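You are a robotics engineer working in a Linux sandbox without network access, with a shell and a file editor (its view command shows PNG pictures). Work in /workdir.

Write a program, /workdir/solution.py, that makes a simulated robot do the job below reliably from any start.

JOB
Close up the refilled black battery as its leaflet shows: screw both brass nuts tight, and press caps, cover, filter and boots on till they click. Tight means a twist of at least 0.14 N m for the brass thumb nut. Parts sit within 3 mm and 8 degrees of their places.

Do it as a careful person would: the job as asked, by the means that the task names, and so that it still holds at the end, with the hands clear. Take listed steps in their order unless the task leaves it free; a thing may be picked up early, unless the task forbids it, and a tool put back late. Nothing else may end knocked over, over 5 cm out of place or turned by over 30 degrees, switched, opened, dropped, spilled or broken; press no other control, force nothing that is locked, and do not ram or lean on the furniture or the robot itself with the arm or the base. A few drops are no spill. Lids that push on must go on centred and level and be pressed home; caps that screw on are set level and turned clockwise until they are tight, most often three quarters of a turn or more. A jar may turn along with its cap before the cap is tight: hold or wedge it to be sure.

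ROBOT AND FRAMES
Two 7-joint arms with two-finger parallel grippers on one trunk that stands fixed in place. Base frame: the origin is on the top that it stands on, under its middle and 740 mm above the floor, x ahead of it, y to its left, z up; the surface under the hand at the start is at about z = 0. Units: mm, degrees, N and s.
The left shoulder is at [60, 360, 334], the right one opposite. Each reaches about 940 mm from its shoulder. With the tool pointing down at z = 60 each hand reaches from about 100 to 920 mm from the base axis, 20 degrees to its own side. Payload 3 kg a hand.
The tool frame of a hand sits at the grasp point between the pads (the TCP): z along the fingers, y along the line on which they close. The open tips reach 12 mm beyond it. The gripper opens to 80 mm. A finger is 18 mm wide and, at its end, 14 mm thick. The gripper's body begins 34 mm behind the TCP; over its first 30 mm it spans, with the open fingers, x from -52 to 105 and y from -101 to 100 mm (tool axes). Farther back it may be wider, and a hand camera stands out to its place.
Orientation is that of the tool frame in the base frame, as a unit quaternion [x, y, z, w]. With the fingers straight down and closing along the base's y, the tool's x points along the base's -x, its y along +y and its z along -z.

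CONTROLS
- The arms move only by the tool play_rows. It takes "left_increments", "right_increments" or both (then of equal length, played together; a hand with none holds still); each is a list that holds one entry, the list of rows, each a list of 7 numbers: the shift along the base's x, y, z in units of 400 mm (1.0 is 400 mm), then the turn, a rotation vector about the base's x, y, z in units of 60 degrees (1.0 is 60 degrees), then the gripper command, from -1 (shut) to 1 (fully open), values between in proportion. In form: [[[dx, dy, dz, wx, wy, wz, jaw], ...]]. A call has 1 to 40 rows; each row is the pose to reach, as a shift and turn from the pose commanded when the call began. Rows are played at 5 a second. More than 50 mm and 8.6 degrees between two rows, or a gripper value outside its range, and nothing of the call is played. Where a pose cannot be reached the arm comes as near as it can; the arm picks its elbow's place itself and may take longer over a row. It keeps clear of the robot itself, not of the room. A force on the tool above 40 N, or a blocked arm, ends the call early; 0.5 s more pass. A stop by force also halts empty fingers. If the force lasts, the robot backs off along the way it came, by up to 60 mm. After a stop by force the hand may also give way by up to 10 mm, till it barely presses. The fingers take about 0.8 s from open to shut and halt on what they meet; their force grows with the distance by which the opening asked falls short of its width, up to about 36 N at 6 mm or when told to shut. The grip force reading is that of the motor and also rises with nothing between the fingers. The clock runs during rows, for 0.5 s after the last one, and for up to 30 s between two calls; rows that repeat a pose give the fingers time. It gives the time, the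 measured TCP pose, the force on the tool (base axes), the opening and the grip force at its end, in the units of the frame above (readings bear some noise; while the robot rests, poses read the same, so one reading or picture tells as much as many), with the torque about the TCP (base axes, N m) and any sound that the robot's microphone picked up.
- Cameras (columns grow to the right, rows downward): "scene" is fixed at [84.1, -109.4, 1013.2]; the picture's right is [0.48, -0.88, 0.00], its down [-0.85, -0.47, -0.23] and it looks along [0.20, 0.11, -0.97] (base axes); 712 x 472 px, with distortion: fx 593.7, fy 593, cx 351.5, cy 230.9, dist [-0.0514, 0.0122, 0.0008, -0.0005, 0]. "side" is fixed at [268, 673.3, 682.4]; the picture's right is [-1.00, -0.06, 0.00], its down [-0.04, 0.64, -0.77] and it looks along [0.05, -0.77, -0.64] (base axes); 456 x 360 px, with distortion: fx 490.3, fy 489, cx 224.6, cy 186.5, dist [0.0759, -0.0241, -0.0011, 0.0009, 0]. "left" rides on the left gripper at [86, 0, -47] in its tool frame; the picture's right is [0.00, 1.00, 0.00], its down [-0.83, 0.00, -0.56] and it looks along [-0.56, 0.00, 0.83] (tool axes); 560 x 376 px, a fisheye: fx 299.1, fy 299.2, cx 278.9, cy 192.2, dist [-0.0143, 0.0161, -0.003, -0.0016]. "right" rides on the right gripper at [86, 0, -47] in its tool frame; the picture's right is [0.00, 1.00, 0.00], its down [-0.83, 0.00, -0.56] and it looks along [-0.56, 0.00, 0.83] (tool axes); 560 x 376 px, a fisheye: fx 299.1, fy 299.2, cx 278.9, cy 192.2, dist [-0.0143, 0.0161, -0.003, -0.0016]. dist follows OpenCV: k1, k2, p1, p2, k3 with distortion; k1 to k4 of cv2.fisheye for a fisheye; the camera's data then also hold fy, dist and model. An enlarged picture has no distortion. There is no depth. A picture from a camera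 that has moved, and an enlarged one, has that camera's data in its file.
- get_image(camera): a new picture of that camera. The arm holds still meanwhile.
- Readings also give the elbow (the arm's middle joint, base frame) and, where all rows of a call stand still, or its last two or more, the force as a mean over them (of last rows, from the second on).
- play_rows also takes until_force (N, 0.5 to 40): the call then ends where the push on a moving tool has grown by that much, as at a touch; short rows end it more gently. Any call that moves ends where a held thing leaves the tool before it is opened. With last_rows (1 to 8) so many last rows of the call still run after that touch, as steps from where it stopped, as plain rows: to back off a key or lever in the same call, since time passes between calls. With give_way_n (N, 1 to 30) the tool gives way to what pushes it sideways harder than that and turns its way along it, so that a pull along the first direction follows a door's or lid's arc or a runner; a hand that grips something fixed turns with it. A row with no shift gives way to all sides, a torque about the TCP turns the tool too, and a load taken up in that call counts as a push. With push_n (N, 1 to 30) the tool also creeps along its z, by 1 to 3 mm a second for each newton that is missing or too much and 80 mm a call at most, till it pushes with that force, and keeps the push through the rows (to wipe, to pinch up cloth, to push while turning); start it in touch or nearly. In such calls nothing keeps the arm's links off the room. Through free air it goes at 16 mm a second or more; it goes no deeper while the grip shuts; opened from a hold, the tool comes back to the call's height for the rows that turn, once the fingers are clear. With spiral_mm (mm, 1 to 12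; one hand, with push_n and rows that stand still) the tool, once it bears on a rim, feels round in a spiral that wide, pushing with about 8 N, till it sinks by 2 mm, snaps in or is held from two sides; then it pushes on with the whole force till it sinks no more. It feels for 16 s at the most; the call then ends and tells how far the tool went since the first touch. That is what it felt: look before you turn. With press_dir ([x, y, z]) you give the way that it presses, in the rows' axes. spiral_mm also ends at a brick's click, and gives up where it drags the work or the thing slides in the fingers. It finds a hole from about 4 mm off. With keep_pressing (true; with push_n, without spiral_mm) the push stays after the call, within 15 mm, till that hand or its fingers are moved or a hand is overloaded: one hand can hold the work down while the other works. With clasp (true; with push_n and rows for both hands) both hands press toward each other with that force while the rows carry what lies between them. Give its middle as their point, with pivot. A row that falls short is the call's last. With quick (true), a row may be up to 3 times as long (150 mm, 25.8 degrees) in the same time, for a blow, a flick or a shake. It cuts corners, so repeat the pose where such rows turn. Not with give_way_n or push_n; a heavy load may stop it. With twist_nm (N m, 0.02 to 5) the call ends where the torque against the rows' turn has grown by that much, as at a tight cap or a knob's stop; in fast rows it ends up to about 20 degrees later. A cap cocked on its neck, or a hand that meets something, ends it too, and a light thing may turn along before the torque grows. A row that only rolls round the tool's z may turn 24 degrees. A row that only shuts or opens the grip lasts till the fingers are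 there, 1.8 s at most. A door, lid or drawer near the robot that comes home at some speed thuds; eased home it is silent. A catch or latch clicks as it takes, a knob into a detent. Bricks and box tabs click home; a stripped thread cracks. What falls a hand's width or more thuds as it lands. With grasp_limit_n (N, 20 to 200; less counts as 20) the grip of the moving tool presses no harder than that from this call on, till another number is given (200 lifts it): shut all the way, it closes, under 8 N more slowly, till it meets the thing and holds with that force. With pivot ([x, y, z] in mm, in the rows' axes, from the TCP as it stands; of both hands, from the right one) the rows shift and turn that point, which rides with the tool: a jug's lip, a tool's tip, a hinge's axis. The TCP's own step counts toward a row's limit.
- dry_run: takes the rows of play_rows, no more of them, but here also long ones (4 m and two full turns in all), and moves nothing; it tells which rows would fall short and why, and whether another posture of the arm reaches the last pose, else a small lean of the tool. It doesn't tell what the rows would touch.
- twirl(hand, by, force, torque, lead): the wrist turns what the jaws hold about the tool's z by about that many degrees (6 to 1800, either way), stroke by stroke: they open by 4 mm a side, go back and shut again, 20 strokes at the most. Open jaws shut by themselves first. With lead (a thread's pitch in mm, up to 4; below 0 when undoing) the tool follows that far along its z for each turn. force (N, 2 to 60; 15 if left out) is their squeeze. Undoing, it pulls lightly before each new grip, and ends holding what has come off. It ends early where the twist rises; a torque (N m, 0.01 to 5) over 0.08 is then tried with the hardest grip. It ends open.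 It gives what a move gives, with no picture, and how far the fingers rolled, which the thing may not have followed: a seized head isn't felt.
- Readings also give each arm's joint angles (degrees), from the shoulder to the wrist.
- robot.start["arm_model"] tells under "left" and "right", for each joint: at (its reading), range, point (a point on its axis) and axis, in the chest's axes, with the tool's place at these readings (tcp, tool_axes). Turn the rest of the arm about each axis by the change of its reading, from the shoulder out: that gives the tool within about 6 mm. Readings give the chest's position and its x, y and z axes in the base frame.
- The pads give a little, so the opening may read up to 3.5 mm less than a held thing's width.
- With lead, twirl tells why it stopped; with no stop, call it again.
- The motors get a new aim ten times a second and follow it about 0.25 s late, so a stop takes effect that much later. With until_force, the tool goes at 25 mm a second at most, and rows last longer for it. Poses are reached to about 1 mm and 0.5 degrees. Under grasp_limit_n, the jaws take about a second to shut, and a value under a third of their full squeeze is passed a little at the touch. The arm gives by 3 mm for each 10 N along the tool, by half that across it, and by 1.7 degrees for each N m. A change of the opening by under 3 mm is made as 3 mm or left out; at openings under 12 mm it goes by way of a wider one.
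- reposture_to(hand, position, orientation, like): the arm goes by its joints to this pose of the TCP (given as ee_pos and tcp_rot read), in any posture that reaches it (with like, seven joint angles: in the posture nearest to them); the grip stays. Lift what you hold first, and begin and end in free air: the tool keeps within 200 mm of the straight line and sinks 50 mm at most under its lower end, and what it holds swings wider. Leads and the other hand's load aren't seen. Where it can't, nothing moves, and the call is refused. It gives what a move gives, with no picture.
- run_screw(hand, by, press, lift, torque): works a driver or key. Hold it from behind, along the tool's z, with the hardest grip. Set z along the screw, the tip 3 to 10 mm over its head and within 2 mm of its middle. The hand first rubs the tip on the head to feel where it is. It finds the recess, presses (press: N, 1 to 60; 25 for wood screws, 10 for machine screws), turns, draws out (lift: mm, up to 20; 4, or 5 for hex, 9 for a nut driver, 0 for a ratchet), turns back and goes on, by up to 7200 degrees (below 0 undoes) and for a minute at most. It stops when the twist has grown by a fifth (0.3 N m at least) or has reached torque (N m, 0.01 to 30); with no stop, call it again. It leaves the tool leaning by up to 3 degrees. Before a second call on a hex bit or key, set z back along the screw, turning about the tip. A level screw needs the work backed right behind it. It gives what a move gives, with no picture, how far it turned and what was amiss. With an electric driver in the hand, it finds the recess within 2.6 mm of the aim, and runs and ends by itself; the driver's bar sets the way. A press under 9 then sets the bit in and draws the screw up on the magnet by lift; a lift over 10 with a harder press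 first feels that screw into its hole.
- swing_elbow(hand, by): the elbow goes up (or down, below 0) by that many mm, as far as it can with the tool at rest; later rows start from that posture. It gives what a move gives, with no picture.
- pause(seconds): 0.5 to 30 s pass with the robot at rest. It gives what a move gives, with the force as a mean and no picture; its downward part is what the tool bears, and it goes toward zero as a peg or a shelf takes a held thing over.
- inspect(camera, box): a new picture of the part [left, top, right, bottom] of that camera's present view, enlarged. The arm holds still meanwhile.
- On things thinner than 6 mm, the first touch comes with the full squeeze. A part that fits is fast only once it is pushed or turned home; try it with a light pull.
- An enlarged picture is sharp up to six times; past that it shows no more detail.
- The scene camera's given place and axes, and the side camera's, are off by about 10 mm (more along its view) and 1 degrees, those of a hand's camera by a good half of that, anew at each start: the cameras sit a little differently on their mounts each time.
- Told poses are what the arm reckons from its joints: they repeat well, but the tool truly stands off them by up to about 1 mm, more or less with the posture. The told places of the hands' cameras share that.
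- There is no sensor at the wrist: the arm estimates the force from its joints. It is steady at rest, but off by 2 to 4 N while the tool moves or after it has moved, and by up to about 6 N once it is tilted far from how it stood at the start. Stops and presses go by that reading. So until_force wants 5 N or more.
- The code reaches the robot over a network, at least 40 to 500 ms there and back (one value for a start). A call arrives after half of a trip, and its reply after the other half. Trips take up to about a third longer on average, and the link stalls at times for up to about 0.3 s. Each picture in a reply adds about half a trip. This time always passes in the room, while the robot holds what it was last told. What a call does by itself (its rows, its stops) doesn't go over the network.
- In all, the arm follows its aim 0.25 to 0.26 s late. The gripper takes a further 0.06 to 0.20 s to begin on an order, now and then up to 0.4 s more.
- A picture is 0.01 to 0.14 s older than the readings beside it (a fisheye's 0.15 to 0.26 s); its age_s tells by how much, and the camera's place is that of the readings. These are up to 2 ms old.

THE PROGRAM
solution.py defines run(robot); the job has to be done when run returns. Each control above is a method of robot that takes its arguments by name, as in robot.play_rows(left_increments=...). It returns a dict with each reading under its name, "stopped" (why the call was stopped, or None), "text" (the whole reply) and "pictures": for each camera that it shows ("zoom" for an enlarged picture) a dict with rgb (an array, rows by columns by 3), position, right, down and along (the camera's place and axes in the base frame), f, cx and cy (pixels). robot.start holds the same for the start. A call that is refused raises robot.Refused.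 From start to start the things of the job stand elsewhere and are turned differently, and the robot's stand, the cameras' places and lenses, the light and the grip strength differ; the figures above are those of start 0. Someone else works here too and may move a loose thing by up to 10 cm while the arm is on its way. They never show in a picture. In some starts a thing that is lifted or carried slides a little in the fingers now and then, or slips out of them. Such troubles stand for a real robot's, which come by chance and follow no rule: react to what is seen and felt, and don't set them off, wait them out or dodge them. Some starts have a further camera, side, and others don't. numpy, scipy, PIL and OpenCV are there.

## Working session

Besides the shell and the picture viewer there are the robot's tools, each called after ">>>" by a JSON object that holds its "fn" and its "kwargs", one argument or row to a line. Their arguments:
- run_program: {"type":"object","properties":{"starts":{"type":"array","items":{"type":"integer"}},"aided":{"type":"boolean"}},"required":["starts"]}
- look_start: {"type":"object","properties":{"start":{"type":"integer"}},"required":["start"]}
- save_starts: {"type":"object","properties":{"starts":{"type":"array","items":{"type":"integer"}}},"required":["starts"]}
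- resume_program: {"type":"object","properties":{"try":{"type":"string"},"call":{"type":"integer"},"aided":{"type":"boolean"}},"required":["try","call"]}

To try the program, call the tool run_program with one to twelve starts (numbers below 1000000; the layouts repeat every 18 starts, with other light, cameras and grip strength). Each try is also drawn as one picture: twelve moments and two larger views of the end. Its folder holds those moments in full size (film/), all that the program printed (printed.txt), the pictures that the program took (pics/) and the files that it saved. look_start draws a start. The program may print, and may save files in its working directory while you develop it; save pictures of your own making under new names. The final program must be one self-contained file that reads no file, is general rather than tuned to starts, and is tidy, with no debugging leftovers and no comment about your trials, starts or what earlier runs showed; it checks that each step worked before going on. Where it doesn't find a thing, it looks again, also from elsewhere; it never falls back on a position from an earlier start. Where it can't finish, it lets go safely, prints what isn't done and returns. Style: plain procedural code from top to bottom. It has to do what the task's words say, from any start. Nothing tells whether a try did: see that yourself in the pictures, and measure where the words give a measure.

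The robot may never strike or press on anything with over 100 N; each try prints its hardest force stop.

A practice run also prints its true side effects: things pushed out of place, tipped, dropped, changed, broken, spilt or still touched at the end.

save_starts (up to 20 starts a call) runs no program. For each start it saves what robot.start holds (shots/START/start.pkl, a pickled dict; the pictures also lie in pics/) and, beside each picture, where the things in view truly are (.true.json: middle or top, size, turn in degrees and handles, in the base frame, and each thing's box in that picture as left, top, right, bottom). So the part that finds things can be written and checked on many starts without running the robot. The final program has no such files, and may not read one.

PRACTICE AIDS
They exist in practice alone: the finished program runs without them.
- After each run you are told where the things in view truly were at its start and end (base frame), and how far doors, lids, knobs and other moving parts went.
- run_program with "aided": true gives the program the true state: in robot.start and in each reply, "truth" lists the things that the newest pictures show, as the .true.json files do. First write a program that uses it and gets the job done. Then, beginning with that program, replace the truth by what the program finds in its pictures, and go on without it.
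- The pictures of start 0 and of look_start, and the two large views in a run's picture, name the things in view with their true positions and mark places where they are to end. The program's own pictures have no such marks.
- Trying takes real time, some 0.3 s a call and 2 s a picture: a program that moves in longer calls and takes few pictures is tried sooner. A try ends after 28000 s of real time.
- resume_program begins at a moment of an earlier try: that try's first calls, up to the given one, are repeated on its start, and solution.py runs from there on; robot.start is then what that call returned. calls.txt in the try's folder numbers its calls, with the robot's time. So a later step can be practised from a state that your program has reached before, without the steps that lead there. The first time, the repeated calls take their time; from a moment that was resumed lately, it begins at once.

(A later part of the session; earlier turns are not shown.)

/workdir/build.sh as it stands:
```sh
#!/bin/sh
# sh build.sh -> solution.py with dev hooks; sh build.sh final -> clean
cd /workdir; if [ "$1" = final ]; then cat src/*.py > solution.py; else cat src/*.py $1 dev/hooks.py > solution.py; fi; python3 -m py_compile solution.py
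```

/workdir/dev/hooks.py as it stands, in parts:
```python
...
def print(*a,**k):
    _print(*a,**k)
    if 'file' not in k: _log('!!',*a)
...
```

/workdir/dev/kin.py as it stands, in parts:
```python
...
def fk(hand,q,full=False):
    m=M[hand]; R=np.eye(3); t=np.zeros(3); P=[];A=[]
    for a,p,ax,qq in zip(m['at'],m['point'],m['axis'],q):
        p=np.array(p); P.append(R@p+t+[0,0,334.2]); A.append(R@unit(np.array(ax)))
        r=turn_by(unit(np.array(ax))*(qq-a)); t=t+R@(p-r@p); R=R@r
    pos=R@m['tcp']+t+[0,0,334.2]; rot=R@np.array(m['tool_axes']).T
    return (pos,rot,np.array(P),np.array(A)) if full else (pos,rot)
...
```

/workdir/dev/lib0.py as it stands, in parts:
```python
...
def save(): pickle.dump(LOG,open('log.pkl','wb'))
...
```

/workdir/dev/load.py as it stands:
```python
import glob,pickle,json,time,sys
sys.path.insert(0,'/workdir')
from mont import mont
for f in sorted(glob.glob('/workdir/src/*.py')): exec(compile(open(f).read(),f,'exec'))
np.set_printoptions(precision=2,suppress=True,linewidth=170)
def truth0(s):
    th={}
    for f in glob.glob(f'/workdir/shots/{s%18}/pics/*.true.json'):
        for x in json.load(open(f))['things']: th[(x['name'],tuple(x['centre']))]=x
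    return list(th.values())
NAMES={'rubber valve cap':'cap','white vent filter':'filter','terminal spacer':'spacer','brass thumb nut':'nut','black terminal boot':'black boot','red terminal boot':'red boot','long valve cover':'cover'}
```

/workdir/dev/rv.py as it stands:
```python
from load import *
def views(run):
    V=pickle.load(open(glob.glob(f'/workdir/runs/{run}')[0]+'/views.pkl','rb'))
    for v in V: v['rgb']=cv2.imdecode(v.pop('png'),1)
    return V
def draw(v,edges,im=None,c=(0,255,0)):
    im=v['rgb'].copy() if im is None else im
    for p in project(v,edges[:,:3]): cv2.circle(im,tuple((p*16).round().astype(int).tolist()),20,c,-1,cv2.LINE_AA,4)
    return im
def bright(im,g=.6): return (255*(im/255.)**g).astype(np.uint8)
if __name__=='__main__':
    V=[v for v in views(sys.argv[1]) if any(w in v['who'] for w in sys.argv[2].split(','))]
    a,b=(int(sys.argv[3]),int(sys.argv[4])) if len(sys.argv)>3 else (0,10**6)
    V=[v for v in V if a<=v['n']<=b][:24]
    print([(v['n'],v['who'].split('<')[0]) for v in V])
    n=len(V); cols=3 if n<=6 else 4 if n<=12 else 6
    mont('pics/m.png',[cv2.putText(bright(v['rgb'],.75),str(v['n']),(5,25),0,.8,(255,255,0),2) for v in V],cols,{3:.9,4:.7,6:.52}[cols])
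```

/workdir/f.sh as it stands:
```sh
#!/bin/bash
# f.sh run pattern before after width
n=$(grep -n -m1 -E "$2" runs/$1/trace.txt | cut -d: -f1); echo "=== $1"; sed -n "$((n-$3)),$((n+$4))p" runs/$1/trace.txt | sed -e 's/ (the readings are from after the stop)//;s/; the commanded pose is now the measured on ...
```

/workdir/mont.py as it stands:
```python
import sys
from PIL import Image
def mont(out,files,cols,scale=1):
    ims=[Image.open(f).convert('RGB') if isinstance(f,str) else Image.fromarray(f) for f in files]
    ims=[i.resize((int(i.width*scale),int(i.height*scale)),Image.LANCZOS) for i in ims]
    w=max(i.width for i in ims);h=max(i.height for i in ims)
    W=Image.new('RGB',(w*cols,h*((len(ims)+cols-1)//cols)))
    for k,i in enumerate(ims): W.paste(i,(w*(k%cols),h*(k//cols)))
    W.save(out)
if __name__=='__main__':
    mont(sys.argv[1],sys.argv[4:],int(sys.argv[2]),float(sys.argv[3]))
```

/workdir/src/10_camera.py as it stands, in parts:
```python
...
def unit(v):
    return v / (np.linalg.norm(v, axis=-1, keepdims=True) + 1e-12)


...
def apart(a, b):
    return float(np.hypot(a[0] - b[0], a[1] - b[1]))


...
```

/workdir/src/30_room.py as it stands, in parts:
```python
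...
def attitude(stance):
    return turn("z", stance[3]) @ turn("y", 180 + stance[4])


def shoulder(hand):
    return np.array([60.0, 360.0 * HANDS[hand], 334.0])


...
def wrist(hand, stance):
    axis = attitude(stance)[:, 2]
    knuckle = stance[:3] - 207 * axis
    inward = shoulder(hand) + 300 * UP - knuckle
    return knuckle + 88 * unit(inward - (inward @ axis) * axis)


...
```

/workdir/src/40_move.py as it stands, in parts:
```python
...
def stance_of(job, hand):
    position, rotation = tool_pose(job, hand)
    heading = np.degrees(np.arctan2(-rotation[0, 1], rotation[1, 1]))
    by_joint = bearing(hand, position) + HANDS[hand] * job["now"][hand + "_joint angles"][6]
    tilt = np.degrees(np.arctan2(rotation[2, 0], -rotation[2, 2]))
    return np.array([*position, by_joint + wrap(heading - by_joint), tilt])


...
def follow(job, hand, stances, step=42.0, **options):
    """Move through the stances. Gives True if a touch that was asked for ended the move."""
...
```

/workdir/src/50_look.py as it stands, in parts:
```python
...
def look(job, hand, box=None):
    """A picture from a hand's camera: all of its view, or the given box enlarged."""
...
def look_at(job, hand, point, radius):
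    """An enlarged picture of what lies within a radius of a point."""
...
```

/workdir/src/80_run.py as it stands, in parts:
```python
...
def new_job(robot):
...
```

View /workdir/pics/m.png

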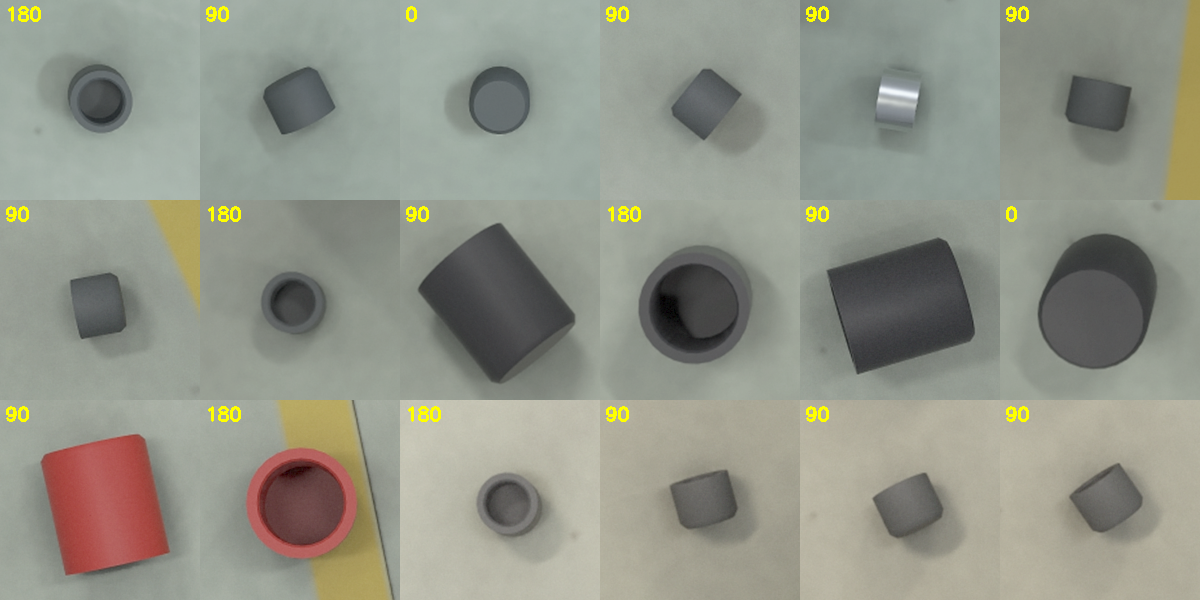

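```bash
cd /workdir && ./f.sh 018_start12 "cap slipped" 8 0; ./f.sh 018_start12 "boot slipped" 7 0; ./f.sh 018_start12 "was blocked" 5 0; python3 - <<'E'
import glob,ast,collections,numpy as np
for d in sorted(glob.glob('/workdir/runs/016*')):
    l=[l for l in open(d+'/trace.txt') if l.startswith('  things')][0]
    T=ast.literal_eval(l[9:].strip()); m=np.median([t[1:] for t in T if t[0]],0)
    print(d[-7:],dict(collections.Counter(t[0] for t in T)).get(None),len([t for t in T if t[0]]),m,round(max(np.linalg.norm(t[1:]-m) for t in T if t[0])))
E
```

```text
=== 018_start12
  sight cap [160.5  27.3] 0.84
144 239.3 lower<pick_up  r [160.1,26.1,25.0] F [0.4,0.4,0.9] w 23.0 0.1  
145 241.1 lower<pick_up  r [160.2,26.6,16.3] F [-0.5,0.5,1.3] w 23.0 0.1  
146 242.4 pick_up  r [160.2,26.6,16.4] F [-0.5,0.7,1.3] w 12.9 2.7  
147 244.1 pick_up  r [159.9,26.6,85.9] F [-0.2,0.3,0.7] w 12.9 2.4  
149 250.5 put_down  r [180.2,205.0,50.6] F [0.3,0.6,-0.9] w 12.9 2.0  
  chose (10.9,'right',[180.0,206.0,16.0,0.0,50.0],[25,57,46,104,8,56,58])
150 252.8 put_down  r [180.2,205.5,23.5] F [-0.8,1.6,-1.2] w 12.0 0.1  stopped in row 8: the held thing left the tool
!! cap the cap slipped out of the fingers
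=== 018_start12
  chose (-11.5,'left',[417.0,224.0,19.0,-108.0,-26.0],[20,7,-3,153,54,33,-141])
339 622.0 pick_up  l [417.6,224.5,88.0] F [-0.9,0.7,-1.2] w 35.2 0.0  
  sight red boot [415.8 220.8] 0.73
341 626.2 lower<pick_up  l [416.3,222.1,27.9] F [1.8,0.8,-2.5] w 35.2 0.1  
342 628.1 lower<pick_up  l [415.6,221.8,19.1] F [1.8,1.6,-3.2] w 35.2 0.0  
343 630.1 pick_up  l [416.2,221.7,18.1] F [1.2,1.1,-2.4] w 23.2 0.5  stopped in row 2: the held thing left the tool
344 632.4 pick_up  l [415.6,221.7,88.0] F [-1.6,1.7,-3.5] w 22.8 0.0  
!! red boot the red boot slipped out of the fingers
=== 018_start12
165 276.6 look_down<recover  r [488.2,-194.5,393.3] F [0.6,1.4,-0.7] w 24.6 0.1  
  chose (0.4,'right',[488.0,-194.0,393.0,13.0,34.0],[-11,6,32,101,2,108,8])
166 278.7 look_down<recover  r [488.1,-194.5,393.1] F [0.4,1.5,-0.8] w 80.0 0.0  
  battery [295.79 -19.92  -1.79 268.35] 0.95 64
!! filter []
170 286.1   r [216.9,33.6,88.7] F [-0.6,1.1,2.5] w 80.0 0.0  the right forearm leant on something,up to 30 N | stopped in row 18: the arm was blocked
start18 None 14 [233.5  46.5] 326
start19 1 14 [227.5 -61.5] 308
start20 None 14 [ 267.5 -187. ] 273
start21 None 14 [299.5 -93.5] 286
start22 None 14 [349.5  36.5] 288
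start25 None 14 [316.    2.5] 307
start26 None 12 [284.5 283.5] 312
start28 None 14 [299. -44.] 316
start29 None 14 [214.   37.5] 408
start31 None 14 [284.  52.] 319
start33 None 14 [ 333.5 -145. ] 280
start34 None 14 [ 222. -102.] 293
```

```bash
cd /workdir && ls runs/018_start12 runs/018_start12/film; sed -n '168,174p' runs/018_start12/calls.txt | cut -c1-300; python3 - <<'E'
import sys; sys.path.insert(0,'dev')
from load import *
for t in truth0(12): print(t['name'],t.get('centre') or t.get('top'),t['size'])
E
```

```text
runs/018_start12:
calls.txt
film
film.png
job.pkl
pics
printed.txt
solution.py
trace.txt
views.pkl

runs/018_start12/film:
00_0s.png
01_23s.png
02_62s.png
03_87s.png
04_114s.png
05_142s.png
06_205s.png
07_258s.png
08_321s.png
09_402s.png
10_558s.png
11_642s.png
168 279.4 s get_image
169 281.9 s dry_run
170 286.1 s play_rows
171 286.3 s dry_run
172 287.8 s play_rows
173 288.1 s dry_run
174 292.0 s play_rows
refilled battery [296.0, -20.0, 58.0] [150.0, 87.0, 115.0]
terminal spacer [218.0, 36.0, 5.0] [14.0, 14.0, 9.0]
terminal spacer [244.0, -139.0, 5.0] [14.0, 14.0, 9.0]
rubber valve cap [371.0, 47.0, 6.0] [14.0, 14.0, 11.0]
rubber valve cap [464.0, -15.0, 6.0] [14.0, 14.0, 11.0]
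rubber valve cap [214.0, -55.0, 6.0] [14.0, 14.0, 11.0]
rubber valve cap [445.0, 79.0, 6.0] [14.0, 14.0, 11.0]
rubber valve cap [311.0, 268.0, 6.0] [14.0, 14.0, 11.0]
rubber valve cap [213.0, 261.0, 6.0] [14.0, 14.0, 11.0]
long valve cover [294.0, 168.0, 7.0] [147.0, 44.0, 15.0]
white vent filter [446.0, -203.0, 9.0] [16.0, 16.0, 18.0]
brass thumb nut [372.0, -10.0, 6.0] [18.0, 18.0, 11.0]
brass thumb nut [426.0, -22.0, 6.0] [18.0, 18.0, 11.0]
red terminal boot [412.0, 162.0, 15.0] [26.0, 26.0, 29.0]
black terminal boot [182.0, 139.0, 15.0] [26.0, 26.0, 29.0]
leaflet [600.0, -103.0, 133.0] [420.0, 193.0, 265.0]
```

```bash
cd /workdir && cat > solution.py <<'E'
def run(robot):
    print(robot.start['text'][-1500:])
    robot.get_image(camera='scene')
E
cat dev/kin.py | head -40
```

```text
from load import *
M=pickle.load(open('/workdir/shots/8/start.pkl','rb'))['arm_model']
def fk(hand,q,full=False):
    m=M[hand]; R=np.eye(3); t=np.zeros(3); P=[];A=[]
    for a,p,ax,qq in zip(m['at'],m['point'],m['axis'],q):
        p=np.array(p); P.append(R@p+t+[0,0,334.2]); A.append(R@unit(np.array(ax)))
        r=turn_by(unit(np.array(ax))*(qq-a)); t=t+R@(p-r@p); R=R@r
    pos=R@m['tcp']+t+[0,0,334.2]; rot=R@np.array(m['tool_axes']).T
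    return (pos,rot,np.array(P),np.array(A)) if full else (pos,rot)
def ik(hand,stance,like,w=.02):
    lo,hi=np.array(M[hand]['range']).T
    def res(q):
        p,r=fk(hand,q); return np.r_[p-stance[:3],3*Rotation.from_matrix(r@attitude(stance).T).as_rotvec(degrees=True),w*(q-like)]
    s=least_squares(res,np.clip(like,lo+1,hi-1),bounds=(lo,hi)); return s.x,np.linalg.norm(s.fun[:6])
if __name__=='__main__':
    for rest in ([420,520,560,24,0],[480,470,520,15,0],[470,450,540,13,0]):
      for like in ([-24,-25,0,105,0,100,0],[-90,15,80,100,-15,85,0],[-110,15,100,100,-15,85,0]):
        q,e=ik('left',np.array(rest,float),np.array(like,float)); print(rest,q.round(),round(e,1),fk('left',q,1)[2][3].round(),fk('right',q)[0].round())
```

>>> {"fn": "resume_program", "kwargs": {
  "try": "018_start12",
  "call": 170,
  "aided": true
}}

```text
start 12: the program ran to its end; ended at 286 s after 1 calls; force stops 0; side effects: none; picture: runs/019_start12/film.png
truly, at the start (base frame, mm): refilled battery middle [296.0, -20.0, 58.0], turned -92.0 degrees; terminal spacer middle [218.0, 36.0, 5.0], turned -63.0 degrees; terminal spacer middle [244.0, -139.0, 5.0], turned -81.0 degrees; rubber valve cap middle [371.0, 47.0, 6.0], turned 111.0 degrees; rubber valve cap middle [464.0, -15.0, 6.0], turned 165.0 degrees; rubber valve cap middle [214.0, -55.0, 6.0], turned -36.0 degrees; rubber valve cap middle [445.0, 79.0, 6.0], turned -21.0 degrees; rubber valve cap middle [311.0, 268.0, 6.0], turned -144.0 degrees; rubber valve cap middle [213.0, 261.0, 6.0], turned -29.0 degrees; long valve cover middle [294.0, 168.0, 7.0], turned -135.0 degrees; white vent filter middle [446.0, -203.0, 9.0], turned 153.0 degrees; brass thumb nut middle [372.0, -10.0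, 6.0], turned -65.0 degrees; brass thumb nut middle [426.0, -22.0, 6.0], turned 35.0 degrees; red terminal boot middle [412.0, 162.0, 15.0], turned 41.0 degrees; black terminal boot middle [182.0, 139.0, 15.0], turned 38.0 degrees; leaflet middle [600.0, -103.0, 133.0], turned -94.0 degrees
truly, at the end (base frame, mm): refilled battery middle [296.0, -20.0, 58.0], turned -92.0 degrees; terminal spacer middle [218.0, 36.0, 5.0], turned -63.0 degrees; terminal spacer middle [244.0, -139.0, 5.0], turned -81.0 degrees; rubber valve cap middle [371.0, 47.0, 6.0], turned 111.0 degrees; rubber valve cap middle [464.0, -15.0, 6.0], turned 165.0 degrees; rubber valve cap middle [214.0, -55.0, 6.0], turned -36.0 degrees; rubber valve cap middle [169.0, 205.0, 7.0], turned -90.0 degrees; rubber valve cap middle [311.0, 268.0, 6.0], turned -144.0 degrees; rubber valve cap middle [213.0, 261.0, 6.0], turned -29.0 degrees; long valve cover middle [294.0, 168.0, 7.0], turned -135.0 degrees; white vent filter middle [446.0, -203.0, 9.0], turned 153.0 degrees; brass thumb nut middle [372.0, -10.0, 6.0], turned -65.0 degrees; brass thumb nut middle [426.0, -22.0, 6.0], turned 35.0 degrees; red terminal boot middle [412.0, 162.0, 15.0], turned 41.0 degrees; black terminal boot middle [182.0, 139.0, 15.0], turned 38.0 degrees; corroded battery middle [268.0, 345.0, 53.0], turned -96.0 degrees
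t: 286.1
left_ee_pos: [506.1, 480.3, 706.1]
left_tcp_rot: [-0.132, 0.991, 0.001, -0.001]
left_ft_force: [1.6, 0.5, -0.8]
left_mean force: [0.66, 0.65, -0.92]
left_ft_torque: [0.07, 0.1, -0.21]
left_grip_width: 80.0
left_grip_force: 0.0
left_joint angles: [-88.5, 0.0, 73.5, 60.1, -0.1, 120.0, 0.0]
left_elbow: [140.1, 381.0, 650.0]
right_ee_pos: [216.7, 33.5, 88.8]
right_tcp_rot: [-0.099, 0.968, 0.019, 0.23]
right_ft_force: [-0.6, 1.1, 2.5]
right_mean force: [-1.64, 2.59, -1.58]
right_ft_torque: [-0.19, 0.05, 0.01]
right_grip_width: 80.0
right_grip_force: 0.1
right_joint angles: [-31.5, -31.7, 118.6, 156.9, 24.6, 2.6, 55.9]
right_elbow: [-72.0, -193.9, 581.9]
right joints allow a turn about the tool's z of: [0.0, -330.0]
the right forearm leant on something, up to 30 N
chest position: [0.1, 0.0, 333.8]
chest axes: [[1.0, 0.0, 0.0], [0.0, 1.0, 0.0], [0.0, 0.0, 1.0]]
stops so far: 1
stopped in row 18 (right hand): the arm was blocked; the commanded pose is now the measured one
```

```bash
cd /workdir && ls runs/019_start12/* && python3 -c "
from PIL import Image
im=Image.open('runs/019_start12/film.png'); print(im.size); w,h=im.size; im.crop((0,int(h*.52),w,h)).resize((1100,int(1100*h*.48/w))).save('pics/m.png')"
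```

```text
runs/019_start12/calls.txt
runs/019_start12/film.png
runs/019_start12/printed.txt
runs/019_start12/solution.py

runs/019_start12/film:
00_0s.png
01_17s.png
02_35s.png
03_62s.png
04_80s.png
05_101s.png
06_120s.png
07_142s.png
08_175s.png
09_218s.png
10_258s.png
11_286s.png

runs/019_start12/pics:
205_scene.json
205_scene.png
(1280, 1000)
```

View /workdir/pics/m.png

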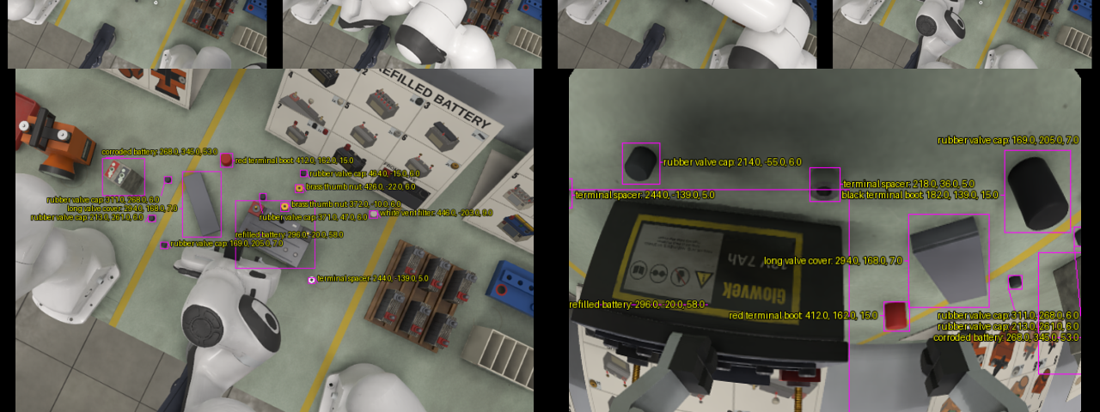

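```bash
cd /workdir && sh build.sh && cd dev && python3 - <<'E'
from kin import *
import re,ast
q=[-31.5, -31.7, 118.6, 156.9, 24.6, 2.6, 55.9]
p,r,P,A=fk('right',q,1); print(P.round(),A[5].round(2))
def elbow(hand,stance):
    S,W=shoulder(hand),wrist(hand,stance); d=np.linalg.norm(W-S); u=(W-S)/d; back=-attitude(stance)[:,2]
    a=(327**2-393**2+d*d)/(2*d); return S+a*u+np.sqrt(max(0,327**2-a*a))*unit(back-(back@u)*u)
st=np.array([217,34,89,11.5,-26.]); print(elbow('right',st).round(),wrist('right',st).round())
def md(E,W): return min(apart(p,(-30,0)) for p in np.linspace(E,W,12))
print(md(P[3],P[5]),md(elbow('right',st),wrist('right',st)))
out=[]
for f in glob.glob('/workdir/runs/01[68]*/trace.txt'):
    for l in open(f):
        if l.startswith('  chose ('):
            c,h,s,q=ast.literal_eval(l[8:].strip()); p,r,P,A=fk(h,q,1); s=np.array(s); s[2]=p[2]
            out.append((round(md(P[3],P[5])),round(md(elbow(h,s),wrist(h,s))),h[0],s.round().tolist(),q))
for o in sorted(out)[:8]: print(o)
print()
for o in sorted(out,key=lambda o:o[1])[:8]: print(o)
E
```

```text
[[  60. -360.  334.]
 [  60. -360.  334.]
 [ -82. -273.  603.]
 [ -72. -194.  582.]
 [  97.  -64.  252.]
 [  97.  -64.  252.]
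 [ 172.   25.  178.]] [-0.84  0.4  -0.38]
[ -26. -197.  604.] [152. -69. 278.]
128.14499030035253 162.4711865957295
(54, 174, 'r', [147.0, 252.0, 99.0, 110.0, -27.0], [-55, -38, 137, 119, 87, 32, -94])
(59, 160, 'r', [175.0, 203.0, 99.0, 120.0, 0.0], [-52, -39, 130, 119, 45, 43, -72])
(64, 120, 'r', [160.0, 59.0, 53.0, 90.0, 50.0], [-66, -45, 144, 110, 14, 82, -23])
(70, 179, 'r', [175.0, 202.0, 52.0, 105.0, -27.0], [-60, -39, 141, 124, 100, 29, -105])
(85, 257, 'l', [366.0, -173.0, 100.0, 10.0, 0.0], [-65, -54, 119, 109, 59, 56, 35])
(91, 202, 'l', [208.0, -70.0, 160.0, -85.0, 0.0], [-20, -43, 94, 141, 58, 53, -54])
(94, 154, 'l', [66.0, 37.0, 335.0, -56.0, 34.0], [12, -41, 58, 135, 32, 107, -6])
(106, 232, 'r', [146.0, -35.0, 331.0, 47.0, 34.0], [-13, -52, 66, 131, 37, 114, -18])

(124, 16, 'r', [155.0, 101.0, 49.0, 150.0, 50.0], [59, 40, 35, 119, -62, 81, -15])
(129, 16, 'r', [155.0, 172.0, 51.0, 195.0, 50.0], [35, 53, 58, 127, -109, 84, -34])
(137, 16, 'r', [155.0, 100.0, 48.0, 150.0, 50.0], [51, 44, 43, 119, -66, 86, -13])
(111, 37, 'r', [201.0, 161.0, 49.0, 195.0, 50.0], [98, 31, -15, 128, -86, 39, -30])
(189, 72, 'r', [158.0, 32.0, 49.0, 105.0, 50.0], [50, 40, 34, 118, -34, 84, 4])
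(139, 77, 'r', [189.0, 102.0, 332.0, 122.0, 34.0], [43, 6, 42, 112, -24, 92, -32])
(309, 80, 'r', [470.0, 191.0, 57.0, 180.0, 50.0], [44, 46, 18, 101, -96, 51, -48])
(111, 87, 'l', [157.0, -208.0, 45.0, -240.0, 50.0], [98, 33, -16, 123, -146, 23, -9])
```

```bash
cd /workdir && cat > dev/x6.py <<'E'
def run(robot):
    job=new_job(robot)
    s=stance_of(job,'left')
    follow(job,'left',[np.array([480,330,620,-140,0.]),np.array([400,250,620,-140,-35.])])
    look(job,'left'); look_at(job,'left',[0,-100,400],380)
E
sh build.sh dev/x6.py
```

```text
(no output)
```

>>> {"fn": "resume_program", "kwargs": {
  "try": "018_start12",
  "call": 170,
  "aided": true
}}

```text
start 12: the program ran to its end; ended at 294 s after 5 calls; force stops 0; side effects: none; picture: runs/020_start12/film.png
truly, at the start (base frame, mm): refilled battery middle [296.0, -20.0, 58.0], turned -92.0 degrees; terminal spacer middle [218.0, 36.0, 5.0], turned -63.0 degrees; terminal spacer middle [244.0, -139.0, 5.0], turned -81.0 degrees; rubber valve cap middle [371.0, 47.0, 6.0], turned 111.0 degrees; rubber valve cap middle [464.0, -15.0, 6.0], turned 165.0 degrees; rubber valve cap middle [214.0, -55.0, 6.0], turned -36.0 degrees; rubber valve cap middle [445.0, 79.0, 6.0], turned -21.0 degrees; rubber valve cap middle [311.0, 268.0, 6.0], turned -144.0 degrees; rubber valve cap middle [213.0, 261.0, 6.0], turned -29.0 degrees; long valve cover middle [294.0, 168.0, 7.0], turned -135.0 degrees; white vent filter middle [446.0, -203.0, 9.0], turned 153.0 degrees; brass thumb nut middle [372.0, -10.0, 6.0], turned -65.0 degrees; brass thumb nut middle [426.0, -22.0, 6.0], turned 35.0 degrees; red terminal boot middle [412.0, 162.0, 15.0], turned 41.0 degrees; black terminal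 boot middle [182.0, 139.0, 15.0], turned 38.0 degrees; leaflet middle [600.0, -103.0, 133.0], turned -94.0 degrees
truly, at the end (base frame, mm): refilled battery middle [296.0, -20.0, 58.0], turned -92.0 degrees; terminal spacer middle [218.0, 36.0, 5.0], turned -63.0 degrees; terminal spacer middle [244.0, -139.0, 5.0], turned -81.0 degrees; rubber valve cap middle [371.0, 47.0, 6.0], turned 111.0 degrees; rubber valve cap middle [464.0, -15.0, 6.0], turned 165.0 degrees; rubber valve cap middle [214.0, -55.0, 6.0], turned -36.0 degrees; rubber valve cap middle [169.0, 205.0, 7.0], turned -90.0 degrees; rubber valve cap middle [311.0, 268.0, 6.0], turned -144.0 degrees; rubber valve cap middle [213.0, 261.0, 6.0], turned -29.0 degrees; long valve cover middle [294.0, 168.0, 7.0], turned -135.0 degrees; white vent filter middle [446.0, -203.0, 9.0], turned 153.0 degrees; brass thumb nut middle [372.0, -10.0, 6.0], turned -65.0 degrees; brass thumb nut middle [426.0, -22.0, 6.0], turned 35.0 degrees; red terminal boot middle [412.0, 162.0, 15.0], turned 41.0 degrees; black terminal boot middle [182.0, 139.0, 15.0], turned 38.0 degrees; corroded battery middle [268.0, 345.0, 53.0], turned -96.0 degrees
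```

```bash
cd /workdir && python3 dev/rv.py '020*' '' 3 99
```

```text
[(4, ''), (5, '')]
```

View /workdir/pics/m.png

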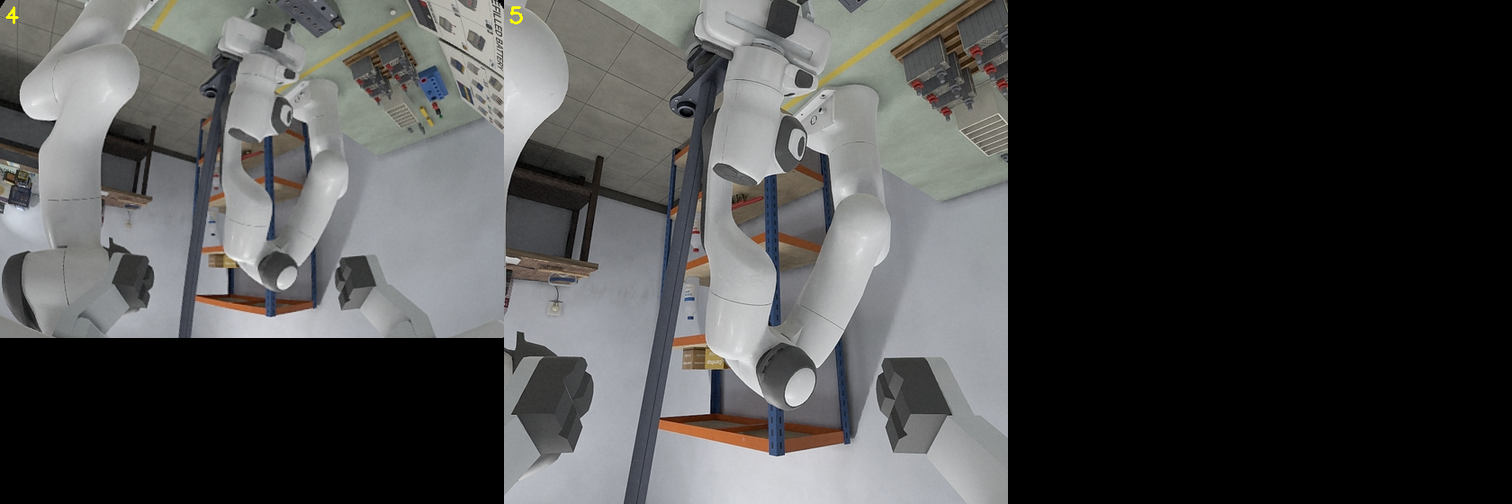

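```bash
cd /workdir && cat dev/ed.py && rm -rf /tmp/src_bak3 && cp -r src /tmp/src_bak3
```

```text
import re,glob
def _find(name):
    for p in sorted(glob.glob('/workdir/src/*.py')):
        s=open(p).read(); m=re.search(r'^def %s\(.*?(?=^\S|\Z)'%name,s,re.S|re.M)
        if m:
            m=re.compile(r'def %s\(.*?\n(?=\n*[^\s)]|\n*\Z)'%name,re.S).match(s,m.start()); return p,s,m
    raise KeyError(name)
def setdef(name,text):
    p,s,m=_find(name); end=m.end()
    if not text.strip():
        open(p,'w').write(s[:m.start()].rstrip('\n')+'\n'+s[end:] if s[end:].strip()=='' else s[:m.start()]+s[end:].lstrip('\n')); return
    open(p,'w').write(s[:m.start()]+text.strip('\n')+'\n'+s[end:])
def rep(a,b):
    hits=[p for p in sorted(glob.glob('/workdir/src/*.py')) for _ in range(open(p).read().count(a))]
    assert len(hits)==1,(len(hits),a)
    s=open(hits[0]).read(); open(hits[0],'w').write(s.replace(a,b))
if __name__=='__main__':
    import sys
    for n in sys.argv[1:]: print(_find(n)[2].group(0))
```

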